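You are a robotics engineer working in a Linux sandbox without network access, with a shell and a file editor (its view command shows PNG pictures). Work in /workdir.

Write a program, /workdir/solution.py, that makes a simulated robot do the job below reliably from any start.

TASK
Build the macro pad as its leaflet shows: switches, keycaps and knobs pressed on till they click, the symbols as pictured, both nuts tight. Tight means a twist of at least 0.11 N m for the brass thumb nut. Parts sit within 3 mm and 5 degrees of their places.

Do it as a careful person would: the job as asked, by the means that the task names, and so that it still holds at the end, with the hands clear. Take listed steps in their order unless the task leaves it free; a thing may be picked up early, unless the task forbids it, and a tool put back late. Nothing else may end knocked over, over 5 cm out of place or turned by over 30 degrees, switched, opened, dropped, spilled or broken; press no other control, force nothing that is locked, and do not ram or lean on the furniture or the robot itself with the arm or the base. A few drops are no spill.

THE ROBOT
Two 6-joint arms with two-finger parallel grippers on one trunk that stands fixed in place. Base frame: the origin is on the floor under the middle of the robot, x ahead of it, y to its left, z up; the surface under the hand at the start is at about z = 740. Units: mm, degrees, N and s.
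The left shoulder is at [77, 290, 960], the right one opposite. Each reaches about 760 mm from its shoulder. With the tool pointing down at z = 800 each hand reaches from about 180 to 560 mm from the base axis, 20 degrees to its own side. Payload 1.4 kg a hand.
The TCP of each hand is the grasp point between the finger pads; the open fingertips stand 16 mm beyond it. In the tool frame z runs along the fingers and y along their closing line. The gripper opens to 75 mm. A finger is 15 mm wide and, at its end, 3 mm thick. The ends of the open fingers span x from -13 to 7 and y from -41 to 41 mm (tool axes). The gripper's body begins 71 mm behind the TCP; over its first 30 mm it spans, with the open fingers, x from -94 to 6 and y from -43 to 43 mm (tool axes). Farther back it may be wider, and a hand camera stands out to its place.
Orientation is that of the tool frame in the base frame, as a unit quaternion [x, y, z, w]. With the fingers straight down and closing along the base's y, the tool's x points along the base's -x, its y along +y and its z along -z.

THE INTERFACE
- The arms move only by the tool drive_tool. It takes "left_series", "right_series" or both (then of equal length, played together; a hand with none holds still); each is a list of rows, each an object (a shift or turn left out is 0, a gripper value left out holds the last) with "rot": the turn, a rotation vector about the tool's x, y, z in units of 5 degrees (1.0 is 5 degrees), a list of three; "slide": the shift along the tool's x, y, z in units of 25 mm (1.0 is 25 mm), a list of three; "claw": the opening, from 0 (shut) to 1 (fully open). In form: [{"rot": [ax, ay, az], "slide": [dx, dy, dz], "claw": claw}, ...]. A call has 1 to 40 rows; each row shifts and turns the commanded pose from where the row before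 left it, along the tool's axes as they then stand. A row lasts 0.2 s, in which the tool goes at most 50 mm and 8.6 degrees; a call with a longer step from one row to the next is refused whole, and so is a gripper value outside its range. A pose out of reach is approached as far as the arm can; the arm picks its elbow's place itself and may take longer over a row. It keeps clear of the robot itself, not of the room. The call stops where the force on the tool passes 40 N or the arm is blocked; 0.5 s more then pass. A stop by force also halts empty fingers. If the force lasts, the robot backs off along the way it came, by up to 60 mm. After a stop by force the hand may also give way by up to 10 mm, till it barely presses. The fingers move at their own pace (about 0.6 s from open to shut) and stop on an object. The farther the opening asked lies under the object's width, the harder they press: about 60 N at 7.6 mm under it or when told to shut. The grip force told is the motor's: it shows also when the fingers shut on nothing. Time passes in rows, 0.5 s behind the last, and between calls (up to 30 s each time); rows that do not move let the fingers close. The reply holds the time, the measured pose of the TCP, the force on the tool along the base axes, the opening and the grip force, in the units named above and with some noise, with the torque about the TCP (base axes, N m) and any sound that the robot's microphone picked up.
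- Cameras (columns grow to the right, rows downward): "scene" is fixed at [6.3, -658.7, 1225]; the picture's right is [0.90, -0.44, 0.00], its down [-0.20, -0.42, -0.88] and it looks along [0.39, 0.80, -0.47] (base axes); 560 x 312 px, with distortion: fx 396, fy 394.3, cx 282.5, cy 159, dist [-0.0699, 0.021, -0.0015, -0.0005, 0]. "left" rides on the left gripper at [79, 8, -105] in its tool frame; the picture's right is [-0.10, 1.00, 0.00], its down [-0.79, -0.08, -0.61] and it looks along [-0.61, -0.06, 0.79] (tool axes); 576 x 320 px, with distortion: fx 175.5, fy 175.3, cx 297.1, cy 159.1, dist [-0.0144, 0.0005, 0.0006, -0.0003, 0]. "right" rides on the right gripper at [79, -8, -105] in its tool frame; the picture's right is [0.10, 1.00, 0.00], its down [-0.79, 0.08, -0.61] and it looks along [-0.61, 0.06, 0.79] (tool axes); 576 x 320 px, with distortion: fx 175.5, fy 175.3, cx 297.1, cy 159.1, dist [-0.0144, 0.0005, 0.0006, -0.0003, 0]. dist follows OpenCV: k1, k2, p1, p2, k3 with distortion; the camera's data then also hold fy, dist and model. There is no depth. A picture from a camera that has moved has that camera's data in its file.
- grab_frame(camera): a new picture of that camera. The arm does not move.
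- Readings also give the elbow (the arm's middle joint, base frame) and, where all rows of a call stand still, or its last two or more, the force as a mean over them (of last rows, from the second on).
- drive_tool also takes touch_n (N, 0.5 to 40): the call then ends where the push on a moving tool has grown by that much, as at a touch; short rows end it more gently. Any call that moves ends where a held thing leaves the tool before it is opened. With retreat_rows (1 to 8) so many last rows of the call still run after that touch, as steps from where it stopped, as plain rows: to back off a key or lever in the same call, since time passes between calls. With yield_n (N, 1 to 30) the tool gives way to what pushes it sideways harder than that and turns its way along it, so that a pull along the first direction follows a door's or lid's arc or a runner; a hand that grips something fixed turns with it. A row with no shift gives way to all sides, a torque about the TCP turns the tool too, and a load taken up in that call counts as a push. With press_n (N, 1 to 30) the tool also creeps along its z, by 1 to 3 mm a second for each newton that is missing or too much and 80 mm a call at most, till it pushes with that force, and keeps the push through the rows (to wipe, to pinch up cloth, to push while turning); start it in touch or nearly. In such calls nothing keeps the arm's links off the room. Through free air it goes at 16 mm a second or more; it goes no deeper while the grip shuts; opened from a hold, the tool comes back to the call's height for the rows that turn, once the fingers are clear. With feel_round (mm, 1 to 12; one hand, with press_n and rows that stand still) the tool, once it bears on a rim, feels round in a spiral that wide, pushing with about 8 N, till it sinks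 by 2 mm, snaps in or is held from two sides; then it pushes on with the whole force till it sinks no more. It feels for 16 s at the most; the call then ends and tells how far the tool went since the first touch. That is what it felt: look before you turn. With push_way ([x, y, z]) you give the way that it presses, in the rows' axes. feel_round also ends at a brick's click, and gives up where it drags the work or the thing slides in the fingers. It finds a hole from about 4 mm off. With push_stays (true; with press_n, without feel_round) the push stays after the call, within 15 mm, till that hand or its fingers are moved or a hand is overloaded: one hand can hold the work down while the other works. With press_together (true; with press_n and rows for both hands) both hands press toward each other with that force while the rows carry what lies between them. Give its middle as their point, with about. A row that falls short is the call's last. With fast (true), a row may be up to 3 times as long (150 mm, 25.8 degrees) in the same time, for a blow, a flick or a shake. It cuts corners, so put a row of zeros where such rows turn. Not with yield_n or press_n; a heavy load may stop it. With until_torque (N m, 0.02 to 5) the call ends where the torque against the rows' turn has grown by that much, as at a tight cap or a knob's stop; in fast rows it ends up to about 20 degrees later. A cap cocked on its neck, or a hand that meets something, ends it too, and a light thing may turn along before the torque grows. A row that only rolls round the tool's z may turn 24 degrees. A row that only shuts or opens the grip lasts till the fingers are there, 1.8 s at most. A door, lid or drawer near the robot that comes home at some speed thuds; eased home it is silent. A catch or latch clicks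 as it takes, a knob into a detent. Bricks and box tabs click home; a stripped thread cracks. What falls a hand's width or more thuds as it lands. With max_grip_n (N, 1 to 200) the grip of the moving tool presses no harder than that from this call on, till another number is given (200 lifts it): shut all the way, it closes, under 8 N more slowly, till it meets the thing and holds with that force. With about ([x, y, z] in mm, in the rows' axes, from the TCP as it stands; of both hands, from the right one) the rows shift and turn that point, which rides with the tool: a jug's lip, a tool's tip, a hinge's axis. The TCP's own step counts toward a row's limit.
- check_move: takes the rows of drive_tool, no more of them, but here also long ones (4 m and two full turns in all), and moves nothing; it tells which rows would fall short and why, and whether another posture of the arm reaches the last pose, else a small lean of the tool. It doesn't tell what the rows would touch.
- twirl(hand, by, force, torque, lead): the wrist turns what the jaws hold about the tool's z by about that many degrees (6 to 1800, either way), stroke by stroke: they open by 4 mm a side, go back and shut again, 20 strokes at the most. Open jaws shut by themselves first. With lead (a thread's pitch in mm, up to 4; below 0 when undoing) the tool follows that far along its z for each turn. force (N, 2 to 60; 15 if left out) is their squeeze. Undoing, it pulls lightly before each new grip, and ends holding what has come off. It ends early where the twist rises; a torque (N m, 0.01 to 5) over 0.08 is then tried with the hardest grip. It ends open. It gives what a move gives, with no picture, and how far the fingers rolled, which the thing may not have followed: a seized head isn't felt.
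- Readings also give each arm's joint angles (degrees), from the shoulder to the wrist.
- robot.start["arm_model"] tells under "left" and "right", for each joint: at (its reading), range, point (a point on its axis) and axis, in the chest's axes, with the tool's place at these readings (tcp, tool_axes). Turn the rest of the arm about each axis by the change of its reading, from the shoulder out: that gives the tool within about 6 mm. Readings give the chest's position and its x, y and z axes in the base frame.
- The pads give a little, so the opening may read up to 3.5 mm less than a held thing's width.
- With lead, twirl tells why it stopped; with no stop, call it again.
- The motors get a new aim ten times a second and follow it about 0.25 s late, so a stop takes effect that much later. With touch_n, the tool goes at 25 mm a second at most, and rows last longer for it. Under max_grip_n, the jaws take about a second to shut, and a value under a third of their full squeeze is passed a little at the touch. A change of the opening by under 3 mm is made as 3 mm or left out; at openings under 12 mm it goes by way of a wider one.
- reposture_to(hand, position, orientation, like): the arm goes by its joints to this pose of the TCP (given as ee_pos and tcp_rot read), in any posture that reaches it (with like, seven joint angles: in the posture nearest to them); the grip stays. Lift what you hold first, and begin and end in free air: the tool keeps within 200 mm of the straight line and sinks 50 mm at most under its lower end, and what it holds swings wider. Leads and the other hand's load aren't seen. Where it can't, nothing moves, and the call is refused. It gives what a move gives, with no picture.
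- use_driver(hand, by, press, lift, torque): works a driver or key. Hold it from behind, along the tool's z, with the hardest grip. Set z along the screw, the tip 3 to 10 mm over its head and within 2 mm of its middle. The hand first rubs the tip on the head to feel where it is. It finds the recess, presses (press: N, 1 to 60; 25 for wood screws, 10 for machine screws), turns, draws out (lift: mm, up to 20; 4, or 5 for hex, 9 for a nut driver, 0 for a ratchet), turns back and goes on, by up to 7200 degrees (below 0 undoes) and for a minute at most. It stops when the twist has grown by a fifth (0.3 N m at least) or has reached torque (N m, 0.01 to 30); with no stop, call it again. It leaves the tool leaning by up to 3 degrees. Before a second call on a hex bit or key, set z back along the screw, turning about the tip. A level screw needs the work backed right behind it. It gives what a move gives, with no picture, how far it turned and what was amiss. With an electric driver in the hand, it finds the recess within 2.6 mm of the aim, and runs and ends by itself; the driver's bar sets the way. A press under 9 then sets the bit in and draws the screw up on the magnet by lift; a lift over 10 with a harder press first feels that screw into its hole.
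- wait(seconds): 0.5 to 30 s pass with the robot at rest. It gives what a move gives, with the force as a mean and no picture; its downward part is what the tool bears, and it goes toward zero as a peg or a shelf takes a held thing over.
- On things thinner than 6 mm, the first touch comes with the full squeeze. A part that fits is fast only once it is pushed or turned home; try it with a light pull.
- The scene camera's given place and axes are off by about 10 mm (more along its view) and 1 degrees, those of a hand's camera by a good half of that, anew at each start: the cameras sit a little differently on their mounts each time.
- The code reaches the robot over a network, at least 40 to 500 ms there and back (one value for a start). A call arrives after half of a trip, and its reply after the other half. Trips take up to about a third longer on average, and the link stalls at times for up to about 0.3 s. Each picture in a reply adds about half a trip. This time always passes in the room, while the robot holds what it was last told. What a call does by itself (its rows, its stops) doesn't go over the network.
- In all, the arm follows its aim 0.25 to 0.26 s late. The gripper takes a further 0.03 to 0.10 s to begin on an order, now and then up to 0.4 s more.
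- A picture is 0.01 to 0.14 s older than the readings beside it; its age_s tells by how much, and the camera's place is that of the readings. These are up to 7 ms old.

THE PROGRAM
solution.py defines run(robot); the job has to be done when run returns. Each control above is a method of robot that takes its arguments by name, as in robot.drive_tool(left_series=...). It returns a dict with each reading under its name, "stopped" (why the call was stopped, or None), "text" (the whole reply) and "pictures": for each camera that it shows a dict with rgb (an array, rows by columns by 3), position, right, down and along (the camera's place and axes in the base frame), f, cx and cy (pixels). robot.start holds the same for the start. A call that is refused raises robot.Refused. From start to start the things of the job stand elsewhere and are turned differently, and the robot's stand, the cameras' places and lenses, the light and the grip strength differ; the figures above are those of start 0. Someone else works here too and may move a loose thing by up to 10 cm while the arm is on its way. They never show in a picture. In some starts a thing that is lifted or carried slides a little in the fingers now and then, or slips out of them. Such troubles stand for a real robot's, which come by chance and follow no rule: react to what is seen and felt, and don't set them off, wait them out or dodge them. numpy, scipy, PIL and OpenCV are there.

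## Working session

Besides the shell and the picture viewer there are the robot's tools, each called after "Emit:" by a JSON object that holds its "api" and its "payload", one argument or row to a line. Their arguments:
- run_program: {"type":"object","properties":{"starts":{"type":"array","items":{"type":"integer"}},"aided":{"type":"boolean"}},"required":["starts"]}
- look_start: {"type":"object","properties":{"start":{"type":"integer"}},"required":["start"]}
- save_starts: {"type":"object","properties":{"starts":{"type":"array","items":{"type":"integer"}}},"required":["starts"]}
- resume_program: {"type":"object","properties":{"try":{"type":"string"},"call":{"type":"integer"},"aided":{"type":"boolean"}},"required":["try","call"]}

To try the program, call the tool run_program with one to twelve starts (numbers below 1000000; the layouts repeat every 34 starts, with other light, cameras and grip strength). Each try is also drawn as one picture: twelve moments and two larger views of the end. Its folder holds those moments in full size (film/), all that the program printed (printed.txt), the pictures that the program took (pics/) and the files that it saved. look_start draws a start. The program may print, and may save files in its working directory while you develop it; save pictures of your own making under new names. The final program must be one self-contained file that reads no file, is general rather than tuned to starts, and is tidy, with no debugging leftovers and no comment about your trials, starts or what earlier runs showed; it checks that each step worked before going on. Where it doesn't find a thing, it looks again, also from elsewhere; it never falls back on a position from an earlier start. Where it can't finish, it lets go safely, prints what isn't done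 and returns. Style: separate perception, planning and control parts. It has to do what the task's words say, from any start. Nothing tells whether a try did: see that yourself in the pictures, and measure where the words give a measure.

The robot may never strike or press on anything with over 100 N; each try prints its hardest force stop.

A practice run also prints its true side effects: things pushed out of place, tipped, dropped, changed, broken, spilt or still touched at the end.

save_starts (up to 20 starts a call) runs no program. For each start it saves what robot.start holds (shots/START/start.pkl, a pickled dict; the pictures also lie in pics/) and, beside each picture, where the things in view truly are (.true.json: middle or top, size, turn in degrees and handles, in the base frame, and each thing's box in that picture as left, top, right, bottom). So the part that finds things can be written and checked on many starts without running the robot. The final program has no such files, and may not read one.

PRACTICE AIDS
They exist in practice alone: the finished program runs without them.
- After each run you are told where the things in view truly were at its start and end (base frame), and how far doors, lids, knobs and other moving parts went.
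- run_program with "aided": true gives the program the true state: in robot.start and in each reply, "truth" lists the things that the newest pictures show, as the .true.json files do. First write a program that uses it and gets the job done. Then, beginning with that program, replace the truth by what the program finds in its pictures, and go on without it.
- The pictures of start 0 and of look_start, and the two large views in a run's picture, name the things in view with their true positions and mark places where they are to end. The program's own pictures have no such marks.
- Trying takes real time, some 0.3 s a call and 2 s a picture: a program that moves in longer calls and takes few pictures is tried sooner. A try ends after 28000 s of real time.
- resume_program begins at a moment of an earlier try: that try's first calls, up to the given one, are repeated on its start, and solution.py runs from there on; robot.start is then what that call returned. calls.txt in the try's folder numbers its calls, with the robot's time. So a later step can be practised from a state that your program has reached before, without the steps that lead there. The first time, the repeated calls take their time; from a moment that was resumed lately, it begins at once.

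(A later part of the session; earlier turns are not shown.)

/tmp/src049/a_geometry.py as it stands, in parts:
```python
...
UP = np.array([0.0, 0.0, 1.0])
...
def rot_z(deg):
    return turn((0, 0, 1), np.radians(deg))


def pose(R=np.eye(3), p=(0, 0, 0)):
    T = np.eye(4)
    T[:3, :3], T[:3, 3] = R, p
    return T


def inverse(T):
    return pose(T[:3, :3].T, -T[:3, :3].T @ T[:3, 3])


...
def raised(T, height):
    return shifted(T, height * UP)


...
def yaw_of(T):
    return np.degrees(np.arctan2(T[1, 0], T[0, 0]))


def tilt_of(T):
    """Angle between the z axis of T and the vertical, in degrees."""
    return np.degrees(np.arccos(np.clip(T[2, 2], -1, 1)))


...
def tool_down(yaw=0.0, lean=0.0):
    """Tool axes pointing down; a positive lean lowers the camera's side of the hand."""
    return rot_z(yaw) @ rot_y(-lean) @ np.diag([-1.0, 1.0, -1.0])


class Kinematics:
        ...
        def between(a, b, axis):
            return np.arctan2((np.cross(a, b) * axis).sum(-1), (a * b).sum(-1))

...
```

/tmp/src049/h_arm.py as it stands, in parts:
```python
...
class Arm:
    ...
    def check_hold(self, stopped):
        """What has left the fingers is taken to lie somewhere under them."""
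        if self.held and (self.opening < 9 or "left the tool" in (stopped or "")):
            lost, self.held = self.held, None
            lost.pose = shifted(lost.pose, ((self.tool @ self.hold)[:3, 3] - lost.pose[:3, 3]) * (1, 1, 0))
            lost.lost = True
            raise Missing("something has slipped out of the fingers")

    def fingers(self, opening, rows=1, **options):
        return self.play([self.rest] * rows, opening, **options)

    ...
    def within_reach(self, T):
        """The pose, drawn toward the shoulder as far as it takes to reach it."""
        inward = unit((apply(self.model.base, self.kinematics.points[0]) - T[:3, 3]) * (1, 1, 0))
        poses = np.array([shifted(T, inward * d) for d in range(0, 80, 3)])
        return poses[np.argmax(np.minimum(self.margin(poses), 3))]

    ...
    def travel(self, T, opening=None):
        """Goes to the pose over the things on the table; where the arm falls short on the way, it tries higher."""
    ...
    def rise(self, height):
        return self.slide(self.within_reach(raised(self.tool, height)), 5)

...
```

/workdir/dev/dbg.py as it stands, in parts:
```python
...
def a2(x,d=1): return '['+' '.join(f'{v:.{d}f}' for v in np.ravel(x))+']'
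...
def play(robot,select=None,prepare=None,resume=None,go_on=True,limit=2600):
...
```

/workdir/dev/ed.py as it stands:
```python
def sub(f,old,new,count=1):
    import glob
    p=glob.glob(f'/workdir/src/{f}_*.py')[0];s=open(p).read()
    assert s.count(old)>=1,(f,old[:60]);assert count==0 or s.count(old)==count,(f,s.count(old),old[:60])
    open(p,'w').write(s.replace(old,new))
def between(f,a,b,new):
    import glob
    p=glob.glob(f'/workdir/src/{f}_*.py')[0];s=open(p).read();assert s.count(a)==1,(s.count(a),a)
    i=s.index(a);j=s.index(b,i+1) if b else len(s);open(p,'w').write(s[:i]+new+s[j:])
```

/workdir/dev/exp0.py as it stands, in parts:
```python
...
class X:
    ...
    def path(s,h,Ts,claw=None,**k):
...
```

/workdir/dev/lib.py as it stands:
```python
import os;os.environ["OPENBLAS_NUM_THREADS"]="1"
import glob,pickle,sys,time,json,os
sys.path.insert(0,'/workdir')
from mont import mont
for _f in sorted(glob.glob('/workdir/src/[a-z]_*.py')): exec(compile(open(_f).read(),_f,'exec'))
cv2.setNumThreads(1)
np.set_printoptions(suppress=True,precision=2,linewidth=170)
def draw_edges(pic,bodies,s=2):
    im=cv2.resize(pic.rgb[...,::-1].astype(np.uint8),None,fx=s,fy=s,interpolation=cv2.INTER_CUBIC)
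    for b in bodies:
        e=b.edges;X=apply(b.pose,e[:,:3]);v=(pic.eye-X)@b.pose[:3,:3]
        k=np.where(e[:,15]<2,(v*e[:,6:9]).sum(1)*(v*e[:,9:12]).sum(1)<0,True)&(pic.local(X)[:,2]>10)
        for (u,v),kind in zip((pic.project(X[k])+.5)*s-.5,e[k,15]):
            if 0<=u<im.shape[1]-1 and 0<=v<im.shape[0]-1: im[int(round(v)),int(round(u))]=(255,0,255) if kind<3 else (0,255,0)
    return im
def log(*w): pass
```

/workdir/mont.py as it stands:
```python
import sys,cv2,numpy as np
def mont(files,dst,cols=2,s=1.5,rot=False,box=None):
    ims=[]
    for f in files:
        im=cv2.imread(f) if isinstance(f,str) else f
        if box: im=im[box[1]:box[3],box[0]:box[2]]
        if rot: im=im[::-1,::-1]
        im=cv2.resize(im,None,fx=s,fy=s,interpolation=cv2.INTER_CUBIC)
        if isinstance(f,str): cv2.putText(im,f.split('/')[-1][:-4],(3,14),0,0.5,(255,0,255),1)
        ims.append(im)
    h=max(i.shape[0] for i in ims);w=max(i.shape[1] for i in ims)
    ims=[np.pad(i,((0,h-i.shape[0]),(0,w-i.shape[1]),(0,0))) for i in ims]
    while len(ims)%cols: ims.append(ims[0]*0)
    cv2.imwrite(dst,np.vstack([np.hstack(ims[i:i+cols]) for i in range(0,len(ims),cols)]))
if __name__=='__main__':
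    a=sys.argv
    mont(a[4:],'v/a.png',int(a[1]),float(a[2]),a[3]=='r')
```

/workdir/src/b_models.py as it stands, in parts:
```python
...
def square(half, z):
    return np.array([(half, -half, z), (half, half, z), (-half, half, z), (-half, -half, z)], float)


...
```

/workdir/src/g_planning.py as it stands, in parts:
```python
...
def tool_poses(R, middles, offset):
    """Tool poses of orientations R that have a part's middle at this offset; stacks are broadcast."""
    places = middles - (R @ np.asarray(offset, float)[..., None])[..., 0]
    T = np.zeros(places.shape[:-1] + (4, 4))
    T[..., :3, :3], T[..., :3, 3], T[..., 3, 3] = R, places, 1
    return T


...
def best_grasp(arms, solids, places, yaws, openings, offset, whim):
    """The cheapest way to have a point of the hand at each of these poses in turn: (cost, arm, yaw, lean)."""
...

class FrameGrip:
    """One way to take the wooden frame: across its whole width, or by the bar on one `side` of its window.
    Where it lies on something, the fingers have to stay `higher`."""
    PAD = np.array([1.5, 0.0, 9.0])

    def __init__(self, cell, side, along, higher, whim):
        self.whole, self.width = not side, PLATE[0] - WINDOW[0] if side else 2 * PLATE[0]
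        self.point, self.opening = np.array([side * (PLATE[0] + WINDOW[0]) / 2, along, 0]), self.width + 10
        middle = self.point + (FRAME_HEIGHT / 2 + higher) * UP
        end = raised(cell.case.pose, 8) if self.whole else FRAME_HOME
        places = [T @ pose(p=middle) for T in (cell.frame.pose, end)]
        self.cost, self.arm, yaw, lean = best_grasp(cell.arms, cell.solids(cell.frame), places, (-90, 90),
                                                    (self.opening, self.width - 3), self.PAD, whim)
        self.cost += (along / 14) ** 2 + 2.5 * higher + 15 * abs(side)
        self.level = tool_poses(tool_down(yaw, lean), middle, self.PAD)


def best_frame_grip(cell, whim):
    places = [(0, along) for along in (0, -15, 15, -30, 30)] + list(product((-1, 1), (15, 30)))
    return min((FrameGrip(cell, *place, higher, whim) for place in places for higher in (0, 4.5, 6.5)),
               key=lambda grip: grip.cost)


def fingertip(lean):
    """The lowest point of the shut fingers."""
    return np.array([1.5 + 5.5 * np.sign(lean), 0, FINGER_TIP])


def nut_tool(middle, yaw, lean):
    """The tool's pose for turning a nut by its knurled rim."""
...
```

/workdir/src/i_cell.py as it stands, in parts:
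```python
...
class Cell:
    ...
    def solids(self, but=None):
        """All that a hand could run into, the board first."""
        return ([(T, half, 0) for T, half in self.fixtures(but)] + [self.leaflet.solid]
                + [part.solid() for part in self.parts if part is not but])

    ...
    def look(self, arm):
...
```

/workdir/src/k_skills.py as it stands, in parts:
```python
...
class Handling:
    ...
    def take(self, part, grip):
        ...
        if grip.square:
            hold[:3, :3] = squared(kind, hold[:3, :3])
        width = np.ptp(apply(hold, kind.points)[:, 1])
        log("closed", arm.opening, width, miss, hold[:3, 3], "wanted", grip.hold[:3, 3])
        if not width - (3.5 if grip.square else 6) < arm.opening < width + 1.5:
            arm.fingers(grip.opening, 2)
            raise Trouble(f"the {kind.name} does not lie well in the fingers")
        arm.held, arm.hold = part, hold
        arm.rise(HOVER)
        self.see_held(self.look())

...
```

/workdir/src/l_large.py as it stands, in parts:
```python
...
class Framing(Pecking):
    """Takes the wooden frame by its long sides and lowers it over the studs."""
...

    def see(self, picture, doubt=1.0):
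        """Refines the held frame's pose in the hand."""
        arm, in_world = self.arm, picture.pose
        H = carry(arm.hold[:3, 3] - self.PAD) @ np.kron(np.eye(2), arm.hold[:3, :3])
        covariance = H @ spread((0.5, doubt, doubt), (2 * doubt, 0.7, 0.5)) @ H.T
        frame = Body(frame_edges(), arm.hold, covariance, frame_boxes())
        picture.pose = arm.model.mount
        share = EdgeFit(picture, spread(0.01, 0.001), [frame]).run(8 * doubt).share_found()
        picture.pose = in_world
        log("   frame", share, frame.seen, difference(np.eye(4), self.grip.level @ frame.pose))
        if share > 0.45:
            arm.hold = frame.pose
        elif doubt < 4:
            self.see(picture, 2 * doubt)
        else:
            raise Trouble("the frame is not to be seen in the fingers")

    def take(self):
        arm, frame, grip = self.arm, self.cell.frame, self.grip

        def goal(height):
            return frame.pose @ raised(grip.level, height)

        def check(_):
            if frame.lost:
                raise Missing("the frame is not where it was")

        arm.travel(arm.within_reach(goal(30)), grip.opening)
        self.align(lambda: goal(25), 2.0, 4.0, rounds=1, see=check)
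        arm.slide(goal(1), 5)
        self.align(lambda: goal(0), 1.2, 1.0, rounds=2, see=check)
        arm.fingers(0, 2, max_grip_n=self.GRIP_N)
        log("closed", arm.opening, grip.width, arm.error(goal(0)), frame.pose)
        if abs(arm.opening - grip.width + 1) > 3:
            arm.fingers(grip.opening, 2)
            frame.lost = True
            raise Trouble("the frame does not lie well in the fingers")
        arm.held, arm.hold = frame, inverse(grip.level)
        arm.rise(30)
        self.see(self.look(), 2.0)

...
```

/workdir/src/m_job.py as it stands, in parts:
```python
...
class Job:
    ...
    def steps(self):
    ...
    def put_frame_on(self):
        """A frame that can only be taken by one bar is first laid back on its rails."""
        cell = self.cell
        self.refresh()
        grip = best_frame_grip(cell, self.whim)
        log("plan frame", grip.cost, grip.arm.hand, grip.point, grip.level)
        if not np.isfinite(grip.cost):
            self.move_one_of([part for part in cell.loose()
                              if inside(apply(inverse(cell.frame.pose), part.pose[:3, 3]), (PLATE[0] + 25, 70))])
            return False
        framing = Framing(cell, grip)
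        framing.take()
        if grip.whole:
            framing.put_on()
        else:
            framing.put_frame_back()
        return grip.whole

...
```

```bash
cd /workdir/dev; python - <<'E'
from ed import *
sub('g','list(product((-1, 1), (15, 30)))','list(product((-1, 1), (25, 40)))')
E
cat > t_drop.py <<'E'
import sys;sys.path.insert(0,'/workdir/dev')
from dbg import *
import lib
def droptest(robot,ck,drops,more=1):
    drops=list(drops)
    lower=Framing.lower
    def low2(s):
        if drops:
            x,y,z,yaw=drops.pop(0);a=s.arm
            a.travel(a.within_reach(pose(rot_z(yaw),(x,y,z))@inverse(a.hold)));a.fingers(75,4)
            lib.log('DROPPED',x,y,z,yaw);s.cell.job.failures=0
            o=a.opening;a.opening=0
            try: a.check_hold(None)
            finally: a.opening=o
        lower(s)
    Framing.lower=low2
    def prep(S,job,L):
        job.cell.job=job
        lg=L.__class__.__call__
        def call(s,tag,*w):
            if tag in('found again','closed','framed'):
                w=w+tuple(f"<{t['name'][:6]} {a2(t['p'],0)} y{t['yaw']:.0f} t{t['tilt']}>" for t in s.truth if 'frame' in t['name'] or 'case' in t['name'])
            lg(s,tag,*w)
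        L.__class__.__call__=call
    play(robot,lambda S,steps,job:steps[:more],prep,resume=ck,limit=1500)
E
cat > ../solution.py <<'E'
import sys;sys.path.insert(0,'/workdir/dev')
from t_drop import *
def run(robot): droptest(robot,'/workdir/runs/049_start300/0446.ck',[(-25,0,70,0),(-5,5,70,3),(19,0,55,0),(-100,20,50,10)])
E
python -c "import lib"
```

```text
(no output)
```

Emit:
{"api": "resume_program", "payload": {
  "try": "049_start300",
  "call": 446,
  "aided": true
}}

```text
start 300: the program ran to its end; ended at 1096 s after 143 calls; force stops 0; side effects: none; picture: runs/050_start300/film.png
truly, at the start (base frame, mm): wooden top frame middle [415.0, 130.0, 765.0], turned -90.0 degrees; key switch middle [478.0, 56.0, 760.0], turned -99.0 degrees; key switch middle [589.0, 47.0, 760.0], turned -155.0 degrees; key switch middle [644.0, 90.0, 748.0], turned -109.0 degrees; key switch middle [381.0, 322.0, 760.0], turned -116.0 degrees; key switch middle [396.0, 396.0, 760.0], turned 165.0 degrees; brass thumb nut middle [311.0, 195.0, 747.0], turned 106.0 degrees; brass thumb nut middle [319.0, 277.0, 747.0], turned 135.0 degrees; white keycap middle [508.0, -29.0, 758.0], turned 36.0 degrees; green keycap middle [317.0, 90.0, 746.0], turned -31.0 degrees; red keycap middle [597.0, -204.0, 746.0], turned 51.0 degrees; blue keycap middle [366.0, -124.0, 758.0], turned 121.0 degrees; yellow keycap middle [321.0, -198.0, 746.0], turned -168.0 degrees; encoder knob middle [591.0, -2.0, 760.0], turned 71.0 degrees; encoder knob middle [490.0, -145.0, 760.0], turned -58.0 degrees; macro pad board middle [475.0, 130.0, 751.0], turned -90.0 degrees
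truly, at the end (base frame, mm): wooden top frame middle [494.0, 129.0, 775.0], turned -91.0 degrees; key switch middle [495.0, 211.0, 774.0], turned -91.0 degrees; key switch middle [494.0, 154.0, 774.0], turned 178.0 degrees; key switch middle [494.0, 135.0, 774.0], turned 179.0 degrees; key switch middle [495.0, 192.0, 774.0], turned 179.0 degrees; key switch middle [495.0, 173.0, 774.0], turned 89.0 degrees; brass thumb nut middle [311.0, 195.0, 747.0], turned 106.0 degrees; brass thumb nut middle [319.0, 277.0, 747.0], turned 135.0 degrees; white keycap middle [508.0, -29.0, 758.0], turned 36.0 degrees; green keycap middle [317.0, 90.0, 746.0], turned -31.0 degrees; red keycap middle [597.0, -204.0, 746.0], turned 51.0 degrees; blue keycap middle [366.0, -124.0, 758.0], turned 121.0 degrees; yellow keycap middle [321.0, -198.0, 746.0], turned -168.0 degrees; encoder knob middle [591.0, -2.0, 760.0], turned 71.0 degrees; encoder knob middle [490.0, -145.0, 760.0], turned -58.0 degrees; macro pad board middle [475.0, 130.0, 751.0], turned -90.0 degrees
trying again: something has slipped out of the fingers
trying again: something has slipped out of the fingers
trying again: something has slipped out of the fingers
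trying again: something has slipped out of the fingers
failed [] left 0 calls 589
```

```bash
cd /workdir; cut -c1-250 runs/050_start300/log.txt
```

```text
446 origin [475.0 130.0 752.0] 
446 plan frame 0.00 left [0.00 0.00 0.00] [0.0 -1.5 12.0]y90t180 
457 closed 55.4 56.0 [0.4 -0.1 0.7][0.1 -0.1 -0.1] [-59.7 0.1 9.9]y-0t0 <wooden [-60 0 13] y-90 t0> <wooden top frame [-60 0 13] y-90 t0> case[19.2 -0.6]-0.6
459    frame 0.79 167 [0.2 0.8 0.5][0.4 0.6 -0.1] 
460 reply stopped in row 8 (left hand): the held thing left the tool; the commanded pose is now the measured one 
460 TROUBLE something has slipped out of the fingers 
465 locate 1 ((141 147) (73 146) (0 161)) [0.2 0.3 -0.2][-0.0 0.2 0.0] 
467 locate 1 ((265 272) (39 103) (19 182)) [-0.2 -0.2 0.3][-0.0 0.0 0.0] 
469 locate 1 ((191 208) (113 205) (0 130)) [0.6 -0.1 0.3][-0.0 0.0 0.0] 
469 found again 0.85 [-30.3 -3.7 15.8]y-0t11 (#465 #467 #469) <wooden [-31 -4 19] y-90 t11> <macro  [19 -1 18] y-91 t0> 
469 plan frame 13.3 left [0.00 0.00 0.00] [0.0 -1.5 16.5]y90t180 
476 closed 55.4 56.0 [1.3 0.8 -0.1][-0.3 -0.2 0.3] [-30.4 -3.3 15.9]y0t11 <wooden [-31 -4 19] y-90 t11> <wooden top frame [-31 -4 19] y-90 t11> case[19.2 -0.7]-0.6
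478    frame 0.77 178 [0.2 0.4 -1.0][0.2 0.2 -0.2] 
480 DROPPED -5 5 70 3 
480 TROUBLE something has slipped out of the fingers 
483 locate 1 ((168 177) (49 109) (58 202)) [-0.6 0.6 -0.5][0.2 0.1 0.0] 
485 locate 1 ((343 348) (53 111) (53 245)) [-0.2 -0.1 0.4][-0.1 0.0 -0.1] 
487 locate 1 ((263 268) (32 57) (2 194)) [-0.3 -0.3 0.1][-0.0 -0.0 -0.1] 
487 found again 0.83 [-9.0 2.3 19.4]y-1t43 (#483 #485 #487) <wooden [-12 3 22] y-91 t44> <macro  [19 -1 18] y-91 t0> 
487 plan frame 31.4 left [19.0 25.0 0.0] [19.0 23.5 16.5]y90t180 
501 closed 17.3 18.0 [-0.3 -2.3 0.1][-0.0 -0.3 -0.3] [-9.4 3.3 19.9]y-1t43 <wooden [-12 3 22] y-91 t44> <macro  [19 -1 18] y-91 t0> <sw [19 24 22] y178 t0> case[19.3 -0.8]-0.7
503    frame 0.77 108 [0.2 -1.5 -0.5][0.3 -0.4 -0.2] 
514 found again 0.83 [-59.8 -2.0 9.7]y0t1 (#510 #512 #514) <wooden [-61 -2 13] y-90 t0> 
514 plan frame 0.49 left [0.00 0.00 0.00] [0.0 -1.5 12.0]y90t180 
525 closed 55.4 56.0 [-0.7 -0.8 -0.3][0.1 0.1 -0.0] [-60.3 -2.3 9.9]y0t1 <wooden [-61 -2 13] y-90 t0> <wooden top frame [-61 -2 13] y-90 t0> case[19.4 -0.6]-0.7
527    frame 0.80 171 [0.2 0.8 -0.5][0.2 0.5 0.0] 
529 DROPPED 19 0 55 0 
529 TROUBLE something has slipped out of the fingers 
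532 locate 1 ((152 155) (21 134) (0 41)) [-0.5 -0.2 0.2][0.2 -0.1 0.1] 
534 locate 1 ((273 294) (33 154) (0 51)) [0.3 0.0 -0.6][0.0 -0.0 0.1] 
536 locate 1 ((312 316) (41 164) (0 76)) [-0.4 -0.4 -0.3][-0.0 -0.1 -0.0] 
536 found again 0.86 [17.6 -1.4 28.3]y0t4 (#532 #534 #536) <wooden [17 -1 31] y-90 t4> <macro  [19 -1 18] y-91 t0> 
536 plan frame 0.95 left [0.00 0.00 0.00] [-0.0 0.1 12.1]y90t170 
538 locate 1 ((82 83) (14 54) (245 257)) [0.5 0.8 -0.3][0.0 0.1 0.0] 
545 locate 1 ((77 78) (14 40) (184 234)) [-0.2 -1.1 -0.1][-0.1 0.1 -0.1] 
548 closed 55.4 56.0 [0.3 1.5 -0.2][0.1 0.4 0.3] [17.6 -1.0 27.9]y0t4 <wooden [17 -1 31] y-90 t4> <macro  [19 -1 18] y-91 t0> <wooden top frame [17 -1 31] y-90 t4> case[19.4 -0.7]-0.7
550    frame 0.77 211 [0.1 1.0 -0.1][0.5 0.1 0.2] 
552 DROPPED -100 20 50 10 
552 TROUBLE something has slipped out of the fingers 
555 locate 1 ((281 318) (66 98) (9 265)) [0.3 0.1 -0.1][-0.0 0.1 0.1] 
557 locate 1 ((300 342) (113 121) (10 266)) [-0.2 0.3 0.2][0.1 0.0 -0.1] 
559 locate 1 ((296 334) (115 134) (14 263)) [-0.4 0.1 0.6][-0.1 0.2 -0.1] 
559 found again 0.81 [-97.6 19.4 8.3]y10t6 (#555 #557 #559) <wooden [-99 19 11] y-80 t7> 
559 plan frame 0.29 left [0.00 0.00 0.00] [0.0 -1.5 12.0]y90t180 
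571 closed 55.4 56.0 [-0.9 -1.6 1.2][-0.2 0.2 -0.2] [-98.1 18.3 7.7]y10t6 <wooden [-99 19 11] y-80 t7> <wooden top frame [-99 19 11] y-80 t7> case[19.6 -0.7]-0.7
573    frame 0.58 165 [0.3 -0.1 0.6][0.0 0.5 -0.2] 
575    frame 0.74 170 [0.1 -0.3 0.7][0.1 -0.0 -0.3] 
580    frame 0.78 170 [0.1 -0.3 0.9][0.1 -0.4 -0.3] 
582    frame 0.78 169 [0.1 -0.1 1.1][0.0 -0.7 -0.3] 
582 peck [0.00 0.00] [-0.5 -0.4 -5.6][0.2 -0.4 -4.7] 1.00 #582 <wooden top frame [19 -1 32] y-90 t1> case[19.6 -0.7]-0.7
584    frame 0.76 168 [0.2 0.1 1.2][-0.0 -0.9 -0.3] 
584 deeper [-0.9 0.1 -7.6][-0.2 0.1 -6.3] 4.10 <wooden top frame [19 -1 30] y-90 t1> case[19.6 -0.7]-0.7
587 framed [0.8 -0.5] [19.3 -0.8 20.1]y-1t1 #587 <wooden [19 -1 23] y-91 t0> <macro  [19 -1 18] y-91 t0> <-> case[19.3 -0.6]-0.8
587 DONE the frame clock 1089 real 148 cpu 23
```

```bash
cd /workdir; ls runs/049_start301/*.ck | tr '\n' ' '; cat > solution.py <<'E'
import sys;sys.path.insert(0,'/workdir/dev')
from t_drop import *
def run(robot): droptest(robot,'/workdir/runs/049_start301/0393.ck',[(0,0,65,0),(22,5,70,-3),(45,-8,62,4),(-20,0,70,-6),(62,10,60,0)])
E
```

```text
runs/049_start301/0000.ck runs/049_start301/0020.ck runs/049_start301/0129.ck runs/049_start301/0178.ck runs/049_start301/0230.ck runs/049_start301/0261.ck runs/049_start301/0297.ck runs/049_start301/0393.ck runs/049_start301/0451.ck runs/049_start301/0624.ck runs/049_start301/0780.ck runs/049_start301/0840.ck runs/049_start301/0880.ck runs/049_start301/0930.ck runs/049_start301/0968.ck runs/049_start301/1006.ck runs/049_start301/1052.ck 
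```

Emit:
{"api": "resume_program", "payload": {
  "try": "049_start301",
  "call": 393,
  "aided": true
}}

```text
start 301: the program ran to its end; ended at 1292 s after 226 calls; force stops 0; side effects: none; picture: runs/051_start301/film.png
truly, at the start (base frame, mm): wooden top frame middle [315.0, -20.0, 765.0], turned -90.0 degrees; key switch middle [533.0, -23.0, 748.0], turned -24.0 degrees; key switch middle [282.0, 264.0, 760.0], turned 175.0 degrees; key switch middle [540.0, 84.0, 748.0], turned -49.0 degrees; key switch middle [323.0, 186.0, 760.0], turned 26.0 degrees; key switch middle [370.0, 335.0, 748.0], turned -65.0 degrees; brass thumb nut middle [520.0, 23.0, 747.0], turned -118.0 degrees; brass thumb nut middle [535.0, 195.0, 747.0], turned -150.0 degrees; white keycap middle [541.0, -172.0, 746.0], turned -102.0 degrees; green keycap middle [475.0, -204.0, 758.0], turned -45.0 degrees; red keycap middle [208.0, -336.0, 746.0], turned 175.0 degrees; blue keycap middle [552.0, -258.0, 746.0], turned -128.0 degrees; yellow keycap middle [396.0, -314.0, 758.0], turned -158.0 degrees; encoder knob middle [257.0, -200.0, 760.0], turned -180.0 degrees; encoder knob middle [480.0, -356.0, 748.0], turned 165.0 degrees; macro pad board middle [375.0, -20.0, 751.0], turned -90.0 degrees
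truly, at the end (base frame, mm): wooden top frame middle [488.0, -8.0, 759.0], turned -92.0 degrees; key switch middle [430.0, -15.0, 774.0], turned 0.0 degrees; key switch middle [430.0, 43.0, 774.0], turned -180.0 degrees; key switch middle [430.0, 4.0, 774.0], turned -90.0 degrees; key switch middle [430.0, 62.0, 774.0], turned -1.0 degrees; key switch middle [430.0, 23.0, 774.0], turned -90.0 degrees; brass thumb nut middle [328.0, 5.0, 759.0], turned -69.0 degrees; brass thumb nut middle [535.0, 195.0, 747.0], turned -150.0 degrees; white keycap middle [541.0, -172.0, 746.0], turned -102.0 degrees; green keycap middle [475.0, -204.0, 758.0], turned -45.0 degrees; red keycap middle [208.0, -336.0, 746.0], turned 175.0 degrees; blue keycap middle [552.0, -258.0, 746.0], turned -128.0 degrees; yellow keycap middle [396.0, -314.0, 758.0], turned -159.0 degrees; encoder knob middle [257.0, -200.0, 760.0], turned 180.0 degrees; encoder knob middle [480.0, -356.0, 748.0], turned 165.0 degrees
trying again: something has slipped out of the fingers
trying again: something has slipped out of the fingers
trying again: something has slipped out of the fingers
trying again: something has slipped out of the fingers
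trying again: something has slipped out of the fingers
trying again: a part cannot be gripped where it lies
trying again: a part cannot be gripped where it lies
trying again: a part cannot be gripped where it lies
trying again: a part cannot be gripped where it lies
trying again: a part cannot be gripped where it lies
trying again: a part cannot be gripped where it lies
trying again: a part cannot be gripped where it lies
trying again: a part cannot be gripped where it lies
trying again: a part cannot be gripped where it lies
trying again: a part cannot be gripped where it lies
trying again: a part cannot be gripped where it lies
trying again: a part cannot be gripped where it lies
trying again: a part cannot be gripped where it lies
trying again: a part cannot be gripped where it lies
trying again: a part cannot be gripped where it lies
failed ['the frame'] left 0 calls 619
```

```bash
cd /workdir; grep -v locate runs/051_start301/log.txt | cut -c1-200 
```

```text
393 origin [375.0 -20.0 752.0] 
393 plan frame 0.00 right [0.00 0.00 0.00] [0.0 1.5 12.0]y-90t180 
400 closed 55.5 56.0 [0.4 0.2 -0.0][-0.1 0.1 0.1] [-59.6 0.6 9.8]y0t0 <wooden [-60 0 13] y-90 t0> <wooden top frame [-60 0 13] y-90 t0> case[54.8 0.4]0.0
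402    frame 0.77 163 [0.2 0.6 -0.3][-0.3 0.1 0.2] 
403 reply stopped in row 8 (right hand): the held thing left the tool; the commanded pose is now the measured one 
403 TROUBLE something has slipped out of the fingers 
412 found again 0.88 [-23.8 4.9 7.3]y-0t14 (#408 #410 #412) <wooden [-23 5 10] y-90 t15> <macro  [55 -1 18] y-90 t0> 
412 plan frame 18.4 right [-19.0 25.0 0.0] [-19.0 26.5 12.0]y-90t180 
419 closed 17.3 18.0 [0.3 0.0 0.1][0.0 -0.3 -0.0] [-23.7 5.4 6.9]y-0t14 <wooden [-23 5 10] y-90 t15> <-> case[54.7 0.2]0.0
421    frame 0.76 117 [0.3 0.3 -0.3][-0.0 -0.0 0.2] 
432 found again 0.83 [-60.3 -1.0 10.2]y0t1 (#428 #430 #432) <wooden [-61 -1 13] y-90 t0> 
432 plan frame 0.74 left [0.00 0.00 0.00] [-0.0 0.1 12.1]y90t170 
441 closed 55.5 56.0 [-1.1 -0.7 0.7][0.1 -0.4 -0.3] [-60.4 -0.2 9.5]y0t1 <wooden [-61 -1 13] y-90 t0> <wooden top frame [-61 -1 13] y-90 t0> case[54.8 0.1]0.1
443    frame 0.80 147 [0.3 -0.4 0.4][0.1 -0.1 -0.2] 
445 DROPPED 22 5 70 -3 
445 TROUBLE something has slipped out of the fingers 
452 found again 0.93 [14.9 6.5 13.5]y0t28 (#448 #450 #452) <wooden [13 6 16] y-90 t29> <macro  [55 -1 18] y-90 t0> 
452 plan frame 31.1 left [19.0 25.0 0.0] [19.0 23.5 16.5]y90t180 
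463 closed 17.2 18.0 [0.8 0.6 0.9][-0.4 -0.3 -0.2] [15.2 6.8 14.1]y0t29 <wooden [13 6 16] y-90 t29> <macro  [55 -1 18] y-90 t0> <sw [55 24 22] y-90 t0> case[54.8 0.1]0.1
465    frame 0.83 112 [0.3 0.3 0.5][-0.8 0.2 0.0] 
475 found again 0.90 [-57.4 -1.0 9.6]y0t1 (#471 #473 #475) <wooden [-58 -1 13] y-90 t0> 
475 plan frame 0.23 right [0.00 0.00 0.00] [0.0 1.5 12.0]y-90t180 
486 closed 55.5 56.0 [2.0 0.2 -0.6][-0.2 0.2 -0.2] [-57.7 -0.4 9.4]y0t2 <wooden [-58 -1 13] y-90 t0> <wooden top frame [-58 -1 13] y-90 t0> case[54.8 0.1]0.1
488    frame 0.77 163 [0.2 0.3 -0.6][-0.5 0.1 -0.0] 
490 DROPPED 45 -8 62 4 
490 TROUBLE something has slipped out of the fingers 
497 found again 0.89 [14.9 -13.3 13.7]y0t29 (#493 #495 #497) <wooden [13 -14 16] y-90 t29> 
497 plan frame 30.1 right [19.0 25.0 0.0] [19.0 26.5 16.5]y-90t180 
511 closed 17.2 18.0 [-1.3 0.7 0.9][0.1 0.3 0.1] [15.0 -14.2 14.3]y0t29 <wooden [13 -14 16] y-90 t29> <macro  [55 -1 18] y-90 t0> <sw [55 5 22] y0 t0> case[54.8 0.0]0.1
513    frame 0.70 105 [0.5 1.0 0.8][0.1 0.0 0.1] 
525 found again 0.82 [-60.1 1.1 9.5]y0t0 (#521 #523 #525) <wooden [-61 0 13] y-90 t0> 
525 plan frame 1.38 right [0.00 0.00 0.00] [-0.0 -0.1 12.1]y-90t170 
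534 closed 55.5 56.0 [0.5 0.5 0.0][0.2 0.2 -0.2] [-60.5 1.8 9.6]y0t1 <wooden [-61 0 13] y-90 t0> <wooden top frame [-61 0 13] y-90 t0> case[54.8 -0.1]0.1
536    frame 0.81 185 [0.2 0.4 -0.3][-0.3 -0.0 -0.2] 
538 DROPPED -20 0 70 -6 
538 TROUBLE something has slipped out of the fingers 
545 found again 0.88 [-17.1 -5.8 5.8]y-6t3 (#541 #543 #545) <wooden [-17 -6 9] y-96 t3> <macro  [55 -1 18] y-90 t0> 
545 plan frame 4.22 right [0.0 -15.0 0.0] [0.0 -13.5 12.0]y-90t180 
552 closed 55.5 56.0 [0.5 -0.9 -1.3][0.2 -0.1 -0.3] [-16.8 -5.2 6.0]y-6t3 <wooden [-17 -6 9] y-96 t3> <wooden top frame [-17 -6 9] y-96 t3> case[54.7 -0.1]0.1
554    frame 0.77 157 [0.2 0.7 -0.8][0.4 0.1 0.1] 
556 DROPPED 62 10 60 0 
556 TROUBLE something has slipped out of the fingers 
563 found again 0.88 [111.5 12.3 3.8]y-3t27 (#559 #561 #563) <wooden [113 12 7] y-93 t28> <macro  [55 -1 18] y-90 t0> 
563 plan frame inf left [0.00 0.00 0.00] [0.0 -1.5 12.0]y90t180 
563 plan move nut [144.7 42.8 -4.9]y0t0 (left y0 l30 o27 sq1 c2.1) [-48.8 24.2 22.0]y-135t150 
566 hover 610 607 619 0 [148.1 43.6 -4.9]y0t0 [150.2 43.5 -6.3]y0t0 #566 <nut [149 43 -5] y-115 t0>
587 closed 15.8 17.1 [-0.3 -0.2 -0.4][-0.2 -0.4 -0.0] [7.5 0.0 14.2] wanted [6.5 0.0 13.5] <wooden [113 12 7] y-93 t28> <macro  [55 -1 18] y-90 t0> <nut [149 43 -5] y-115 t0> case[54.7 -0.1]0.0
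589    held 710 -1.37 0.00 0.00 
591    held 647 0.08 0.00 0.00 
599 put [-47.5 25.0 7.8]y45t1 [-0.3 0.1 -0.7][-0.0 0.1 -0.1] <nut [-47 26 10] y-69 t1> case[54.7 -0.2]0.0
601 plan frame inf left [0.00 0.00 0.00] [0.0 -1.5 12.0]y90t180 
601 TROUBLE a part cannot be gripped where it lies 
602 plan frame inf left [0.00 0.00 0.00] [0.0 -1.5 12.0]y90t180 
602 TROUBLE a part cannot be gripped where it lies 
603 plan frame inf left [0.00 0.00 0.00] [0.0 -1.5 12.0]y90t180 
603 TROUBLE a part cannot be gripped where it lies 
604 plan frame inf left [0.00 0.00 0.00] [0.0 -1.5 12.0]y90t180 
604 TROUBLE a part cannot be gripped where it lies 
605 plan frame inf left [0.00 0.00 0.00] [0.0 -1.5 12.0]y90t180 
605 TROUBLE a part cannot be gripped where it lies 
606 plan frame inf left [0.00 0.00 0.00] [0.0 -1.5 12.0]y90t180 
606 TROUBLE a part cannot be gripped where it lies 
607 plan frame inf left [0.00 0.00 0.00] [0.0 -1.5 12.0]y90t180 
607 TROUBLE a part cannot be gripped where it lies 
608 plan frame inf left [0.00 0.00 0.00] [0.0 -1.5 12.0]y90t180 
608 TROUBLE a part cannot be gripped where it lies 
609 plan frame inf left [0.00 0.00 0.00] [0.0 -1.5 12.0]y90t180 
609 TROUBLE a part cannot be gripped where it lies 
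610 plan frame inf left [0.00 0.00 0.00] [0.0 -1.5 12.0]y90t180 
610 TROUBLE a part cannot be gripped where it lies 
611 plan frame inf left [0.00 0.00 0.00] [0.0 -1.5 12.0]y90t180 
611 TROUBLE a part cannot be gripped where it lies 
612 reply left hand out of reach, approached as far as the arm can: row 6 (row 6: joint 4 at its end (1 is at the shoulder); short by 7.0 mm and 0.0 degrees) 
612 plan frame inf left [0.00 0.00 0.00] [0.0 -1.5 12.0]y90t180 
612 TROUBLE a part cannot be gripped where it lies 
613 reply left hand out of reach, approached as far as the arm can: row 1 (row 1: joint 4 at its end (1 is at the shoulder); short by 5.0 mm and 0.0 degrees) 
613 plan frame inf left [0.00 0.00 0.00] [0.0 -1.5 12.0]y90t180 
613 TROUBLE a part cannot be gripped where it lies 
614 reply left hand out of reach, approached as far as the arm can: row 1 (row 1: joint 4 at its end (1 is at the shoulder); short by 5.0 mm and 0.0 degrees) 
614 plan frame inf left [0.00 0.00 0.00] [0.0 -1.5 12.0]y90t180 
614 TROUBLE a part cannot be gripped where it lies 
615 reply left hand out of reach, approached as far as the arm can: row 1 (row 1: joint 4 at its end (1 is at the shoulder); short by 5.0 mm and 0.0 degrees) 
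615 plan frame inf left [0.00 0.00 0.00] [0.0 -1.5 12.0]y90t180 
615 TROUBLE a part cannot be gripped where it lies 
615 FAILED the frame 
616 reply left hand out of reach, approached as far as the arm can: row 1 (row 1: joint 4 at its end (1 is at the shoulder); short by 5.0 mm and 0.0 degrees) 
```

```bash
cd /workdir; awk '$1>=393 && $1<=451' runs/049_start301/log.txt | cut -c1-170; grep -B4 "left the tool" runs/0[34]*/log.txt | grep -v "locate" | grep "plan\|left the tool\|frame\|closed" | cut -c1-150
```

```text
393 DONE switch 5 clock 862 real 946 cpu 118
393 plan frame 0.00 right (90 0.00 0) 
396 locate 1 ((82 87) (38 87) (207 233)) [0.9 -0.0 -0.3][0.1 0.1 0.1] 
407    frame 0.75 161 [0.2 -0.7 0.8][-0.4 0.2 0.1] 
408 reply stopped in row 7 (right hand): the held thing left the tool; the commanded pose is now the measured one 
408 TROUBLE something has slipped out of the fingers 
413 locate 1 ((132 135) (103 126) (5 179)) [0.0 -0.3 -0.0][0.1 0.1 0.1] 
415 locate 1 ((165 170) (124 152) (6 236)) [0.1 -1.0 0.2][-0.1 0.1 -0.1] 
417 locate 1 ((203 212) (69 107) (14 258)) [0.0 -0.1 -0.5][0.0 -0.0 0.1] 
417 plan frame 0.73 right (90 0.00 0) 
420 locate 1 ((69 72) (34 79) (203 225)) [0.8 0.9 0.3][0.1 -0.0 0.2] 
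430    frame 0.72 160 [0.3 -0.5 0.9][0.2 0.1 -0.3] 
432    frame 0.77 161 [0.2 -0.8 0.6][-0.1 0.2 -0.2] 
438    frame 0.76 161 [0.2 -0.8 0.6][-0.1 0.4 -0.1] 
440    frame 0.82 159 [0.2 -0.3 0.7][0.2 0.7 -0.1] 
440 peck [0.00 0.00] [-2.5 -2.2 0.6][-1.7 -2.2 0.2] 2.10 #440 <wooden top frame [53 -4 37] y-90 t0> case[54.7 0.1]0.1
442    frame 0.81 161 [0.2 -0.6 0.5][-0.4 1.0 -0.1] 
442 peck [0.00 0.00] [2.6 3.2 0.3][1.6 3.2 0.3] 4.70 #442 <wooden top frame [57 2 38] y-90 t1> case[54.7 0.1]0.1
444    frame 0.80 162 [0.1 -0.4 0.4][-0.4 1.2 -0.1] 
444 peck [0.00 0.00] [-1.1 2.6 0.0][-1.0 2.6 0.1] 4.40 #444 <wooden top frame [53 1 37] y-90 t1> case[54.7 0.1]0.1
446    frame 0.84 161 [0.1 -0.5 0.6][-0.4 1.2 -0.1] 
446 peck [0.00 0.00] [-0.3 0.8 -7.1][-0.1 0.8 -7.0] 0.90 #446 <sw [55 5 22] y0 t0> case[54.7 0.1]0.1
448    frame 0.84 162 [0.1 -0.6 0.5][-0.5 1.1 -0.0] 
448 deeper [-0.6 1.1 -9.5][-0.4 1.1 -9.3] 3.50 <sw [55 5 22] y0 t0> case[54.7 0.1]0.1
451 framed [-0.9 -0.1] [54.5 -0.1 19.5]y-0t0 #451 <-> case[54.6 -0.1]-0.1
451 DONE the frame clock 942 real 1006 cpu 121
451 plan fit nut [159.6 215.2 -4.9]y0t0 (left y-105 l0 o27 sq1 c0.0) 0.00 -120 
runs/032_start29/log.txt:307 33 z 6.99 344 16.6 tq -0.01 0.11 [0. 0. 0.] F [ 0.7 -0.5 -0.9] err [-13.13   0.38  -0.74   1.17   2.02 -71.82] (array([ 7
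runs/032_start29/log.txt:328 36 z 7.35 321 16.8 tq -0.04 -0.02 [0. 0. 0.] F [-1.9  0.3  0.4] err [ -4.04  13.33   0.4    3.02   0.31 -15.48] (array([ 
runs/032_start29/log.txt:337 37 z 6.86 446 16.8 tq 0.01 0.02 [0. 0. 0.] F [-0.4 -0.7 -1.1] err [-16.03   4.03  -0.02   2.99   1.49 -65.52] (array([ 71
runs/032_start4/log.txt:282 26 z 6.23 340 17.0 tq 0.01 -0.03 [0. 0. 0.] F [-0.1 -1.   0.2] err [-5.37 10.82 -4.13  2.39  1.37  1.2 ] (array([ 54., 117
runs/032_start4/log.txt:349 35 z 6.35 346 17.3 tq -0.03 0.04 [0. 0. 0.] F [ 0.   0.4 -0.1] err [-11.31   4.5   -7.54   1.76   2.09 -31.42] (array([ 52
runs/033_start32/log.txt-116 plan frame 0.00 right (90 0.00 0) 
runs/033_start32/log.txt:132 reply stopped in row 6 (right hand): the held thing left the tool; the commanded pose is now the measured one 
runs/033_start32/log.txt-142 plan frame 0.08 right (90 0.00 0) 
runs/033_start32/log.txt:150 reply stopped in row 7 (right hand): the held thing left the tool; the commanded pose is now the measured one 
runs/035_start15/log.txt:395 reply stopped in row 20 (left hand): the held thing left the tool; the commanded pose is now the measured one 
runs/035_start15/log.txt:395 stroke 15 stopped in row 20 (left hand): the held thing left the tool; the commanded pose is now the measured one [0.01 -
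runs/035_start15/log.txt:558 reply stopped in row 20 (right hand): the held thing left the tool; the commanded pose is now the measured one 
runs/035_start15/log.txt:558 stroke 15 stopped in row 20 (right hand): the held thing left the tool; the commanded pose is now the measured one [0.04 
runs/035_start15/log.txt:571 reply stopped in row 13 (right hand): the held thing left the tool; the commanded pose is now the measured one 
runs/035_start15/log.txt:571 stroke 25 stopped in row 13 (right hand): the held thing left the tool; the commanded pose is now the measured one [0.09 
runs/035_start29/log.txt:443 reply stopped in row 18 (right hand): the held thing left the tool; the commanded pose is now the measured one 
runs/035_start29/log.txt:443 stroke 15 stopped in row 18 (right hand): the held thing left the tool; the commanded pose is now the measured one [0.04 
runs/035_start29/log.txt:449 reply stopped in row 19 (right hand): the held thing left the tool; the commanded pose is now the measured one 
runs/035_start29/log.txt:449 stroke 15 stopped in row 19 (right hand): the held thing left the tool; the commanded pose is now the measured one [0.00 
runs/036_start29/log.txt:744 reply stopped in row 4 (left hand): the held thing left the tool; the commanded pose is now the measured one 
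runs/036_start29/log.txt-863 plan fit yellow keycap [21.2 -293.8 6.6]y-159t0 (right y21 l0 o28 sq1 c0.0) 0.00 90.0 
runs/036_start29/log.txt-874 closed 16.0 18.0 [-0.0 0.6 0.6][0.1 -0.5 0.2] [4.1 0.0 17.0] wanted [1.5 0.0 13.0] <yellow [21 -294 6] y-159 t0> case[58.
runs/036_start29/log.txt:875 reply stopped in row 1 (right hand): the held thing left the tool; the commanded pose is now the measured one 
runs/041_start19/log.txt:925 reply stopped in row 25 (left hand): the held thing left the tool; the commanded pose is now the measured one 
runs/041_start19/log.txt:967 reply stopped in row 25 (left hand): the held thing left the tool; the commanded pose is now the measured one 
runs/041_start24/log.txt:1105 reply stopped in row 18 (right hand): the held thing left the tool; the commanded pose is now the measured one 
runs/047_start23/log.txt-911 plan fit white keycap [-156.7 -93.2 -5.3]y45t0 (left y45 l-12 o28 sq1 c3.0) 5.33 -90.0 
runs/047_start23/log.txt-932 closed 17.5 17.8 [0.8 -0.7 0.2][-0.1 -0.2 -0.2] [-0.2 0.0 13.1] wanted [0.0 -0.0 13.0] <white [-157 -93 -6] y45 t0> case[
runs/047_start23/log.txt:935 reply heard: thud stopped in row 25 (left hand): the held thing left the tool; the commanded pose is now the measured one
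runs/047_start25/log.txt-529 plan frame 0.97 left (-90 10.0 0) 
runs/047_start25/log.txt-538    frame 0.84 189 [0.2 -0.1 0.6][0.0 0.6 -0.2] 
runs/047_start25/log.txt:539 reply stopped in row 6 (left hand): the held thing left the tool; the commanded pose is now the measured one 
runs/049_start300/log.txt-446 plan frame 0.00 left (-90 0.00 0) 
runs/049_start300/log.txt-455    frame 0.77 173 [0.2 1.0 -0.7][0.6 0.4 0.1] 
runs/049_start300/log.txt:456 reply stopped in row 8 (left hand): the held thing left the tool; the commanded pose is now the measured one 
runs/049_start301/log.txt-393 plan frame 0.00 right (90 0.00 0) 
runs/049_start301/log.txt-407    frame 0.75 161 [0.2 -0.7 0.8][-0.4 0.2 0.1] 
runs/049_start301/log.txt:408 reply stopped in row 7 (right hand): the held thing left the tool; the commanded pose is now the measured one 
runs/049_start304/log.txt-861 plan fit green keycap [95.2 -199.7 6.4]y135t0 (right y-45 l10 o28 sq1 c0.0) 1.22 90.0 
runs/049_start304/log.txt-887 closed 17.2 17.8 [-0.1 -0.2 -0.4][0.2 0.2 -1.0] [2.9 0.0 13.4] wanted [2.8 0.0 13.0] <green [96 -200 6] y134 t0> case[59
runs/049_start304/log.txt:890 reply heard: thud stopped in row 30 (right hand): the held thing left the tool; the commanded pose is now the measured o
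```

```bash
cd /workdir/dev; python - <<'E'
from ed import *
between('g','class FrameGrip:','def fingertip(','''class FrameGrip:
    """One way to take the wooden frame: across its whole width, or by the bar on one `side` of its window.
    Where it lies on something, the fingers have to stay `higher`. Where it lies aslant, they may stay `plumb`."""
    PAD = np.array([1.5, 0.0, 9.0])

    def __init__(self, cell, side, along, higher, plumb, whim):
        frame, self.whole = cell.frame.pose, not side
        self.width = 2 * PLATE[0] if self.whole else PLATE[0] - WINDOW[0]
        self.point, self.opening = np.array([side * (PLATE[0] + WINDOW[0]) / 2, along, 0]), self.width + 10
        axes = frame[:3, :3].T @ rot_z(yaw_of(frame)) if plumb else np.eye(3)
        self.place = pose(axes, self.point + FRAME_HEIGHT / 2 * UP) @ pose(p=higher * UP)
        places = [T @ self.place for T in (frame, raised(cell.case.pose, 8) if self.whole else FRAME_HOME)]
        self.cost, self.arm, yaw, lean = best_grasp(cell.arms, cell.solids(cell.frame), places, (-90, 90),
                                                    (self.opening, self.width - 3), self.PAD, whim)
        self.cost += (along / 14) ** 2 + 2.5 * higher + 15 * abs(side) + plumb * (8 + 3 * higher)
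        self.hand = tool_poses(tool_down(yaw, lean), np.zeros(3), self.PAD)

    def tool(self, height=0.0):
        """The tool's pose in the frame's axes, this far before the grip."""
        return self.place @ raised(self.hand, height)


def best_frame_grip(cell, whim):
    heights = (0, 4.5, 6.5)
    ways = [*product([0], (0, -15, 15, -30, 30), heights, [False]), *product((-1, 1), (25, 40), heights, (False, True))]
    return min((FrameGrip(cell, *way, whim) for way in ways), key=lambda grip: grip.cost)


''')
sub('l','return frame.pose @ raised(grip.level, height)','return frame.pose @ grip.tool(height)')
sub('l','''inverse(grip.level)
        arm.rise(30)
        self.see(self.look(), 2.0)''','''inverse(grip.tool())
        arm.rise(30)
        self.see(self.look(), 2.0, tilt_of(grip.place))''')
sub('l','''def see(self, picture, doubt=1.0):
        """Refines the held frame's pose in the hand."""''','''def see(self, picture, doubt=1.0, cocked=0.0):
        """Refines the held frame's pose in the hand. One that was gripped `cocked` may have come square."""''')
sub('l','(2 * doubt, 0.7, 0.5))','(2 * doubt, 0.7 + 0.6 * cocked, 0.5))')
sub('l','self.see(picture, 2 * doubt)','self.see(picture, 2 * doubt, cocked)')
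sub('l','self.grip.level @ frame.pose','self.grip.tool() @ frame.pose')
sub('m','grip.point, grip.level)','grip.place, grip.hand)')
sub('m','''            arm.rise(HOVER)
            if arm.held is''','''            arm.rise(np.clip(2 * arm.SAFE_Z - arm.tool[2, 3], 0, HOVER))
            if arm.held is''')
E
grep -n "def tilt_of" -A3 ../src/a_geometry.py
cat > ../solution.py <<'E'
import sys;sys.path.insert(0,'/workdir/dev')
from t_drop import *
def run(robot): droptest(robot,'/workdir/runs/049_start301/0393.ck',[(0,0,65,0),(66,10,60,0),(75,0,60,3),(110,0,50,0)])
E
python -c "import lib"
```

```text
105:def tilt_of(T):
106-    """Angle between the z axis of T and the vertical, in degrees."""
107-    return np.degrees(np.arccos(np.clip(T[2, 2], -1, 1)))
108-
```

Emit:
{"api": "resume_program", "payload": {
  "try": "049_start301",
  "call": 393,
  "aided": true
}}

```text
start 301: the program ran to its end; ended at 1301 s after 217 calls; force stops 0; side effects: none; picture: runs/052_start301/film.png
truly, at the start (base frame, mm): wooden top frame middle [315.0, -20.0, 765.0], turned -90.0 degrees; key switch middle [533.0, -23.0, 748.0], turned -24.0 degrees; key switch middle [282.0, 264.0, 760.0], turned 175.0 degrees; key switch middle [540.0, 84.0, 748.0], turned -49.0 degrees; key switch middle [323.0, 186.0, 760.0], turned 26.0 degrees; key switch middle [370.0, 335.0, 748.0], turned -65.0 degrees; brass thumb nut middle [520.0, 23.0, 747.0], turned -118.0 degrees; brass thumb nut middle [535.0, 195.0, 747.0], turned -150.0 degrees; white keycap middle [541.0, -172.0, 746.0], turned -102.0 degrees; green keycap middle [475.0, -204.0, 758.0], turned -45.0 degrees; red keycap middle [208.0, -336.0, 746.0], turned 175.0 degrees; blue keycap middle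 [552.0, -258.0, 746.0], turned -128.0 degrees; yellow keycap middle [396.0, -314.0, 758.0], turned -158.0 degrees; encoder knob middle [257.0, -200.0, 760.0], turned -180.0 degrees; encoder knob middle [480.0, -356.0, 748.0], turned 165.0 degrees; macro pad board middle [375.0, -20.0, 751.0], turned -90.0 degrees
truly, at the end (base frame, mm): wooden top frame middle [429.0, -21.0, 775.0], turned -90.0 degrees; key switch middle [430.0, -15.0, 774.0], turned 0.0 degrees; key switch middle [430.0, 43.0, 774.0], turned -180.0 degrees; key switch middle [430.0, 4.0, 774.0], turned -90.0 degrees; key switch middle [430.0, 62.0, 774.0], turned -1.0 degrees; key switch middle [430.0, 23.0, 774.0], turned -90.0 degrees; brass thumb nut middle [523.0, 23.0, 747.0], turned -114.0 degrees; brass thumb nut middle [535.0, 195.0, 747.0], turned -150.0 degrees; white keycap middle [541.0, -172.0, 746.0], turned -102.0 degrees; green keycap middle [475.0, -204.0, 758.0], turned -45.0 degrees; red keycap middle [208.0, -336.0, 746.0], turned 175.0 degrees; blue keycap middle [552.0, -258.0, 746.0], turned -128.0 degrees; yellow keycap middle [396.0, -314.0, 758.0], turned -159.0 degrees; encoder knob middle [257.0, -200.0, 760.0], turned 180.0 degrees; encoder knob middle [480.0, -356.0, 748.0], turned 165.0 degrees
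trying again: something has slipped out of the fingers
trying again: something has slipped out of the fingers
trying again: something has slipped out of the fingers
trying again: the frame is not where it was
trying again: something has slipped out of the fingers
failed [] left 0 calls 610
```

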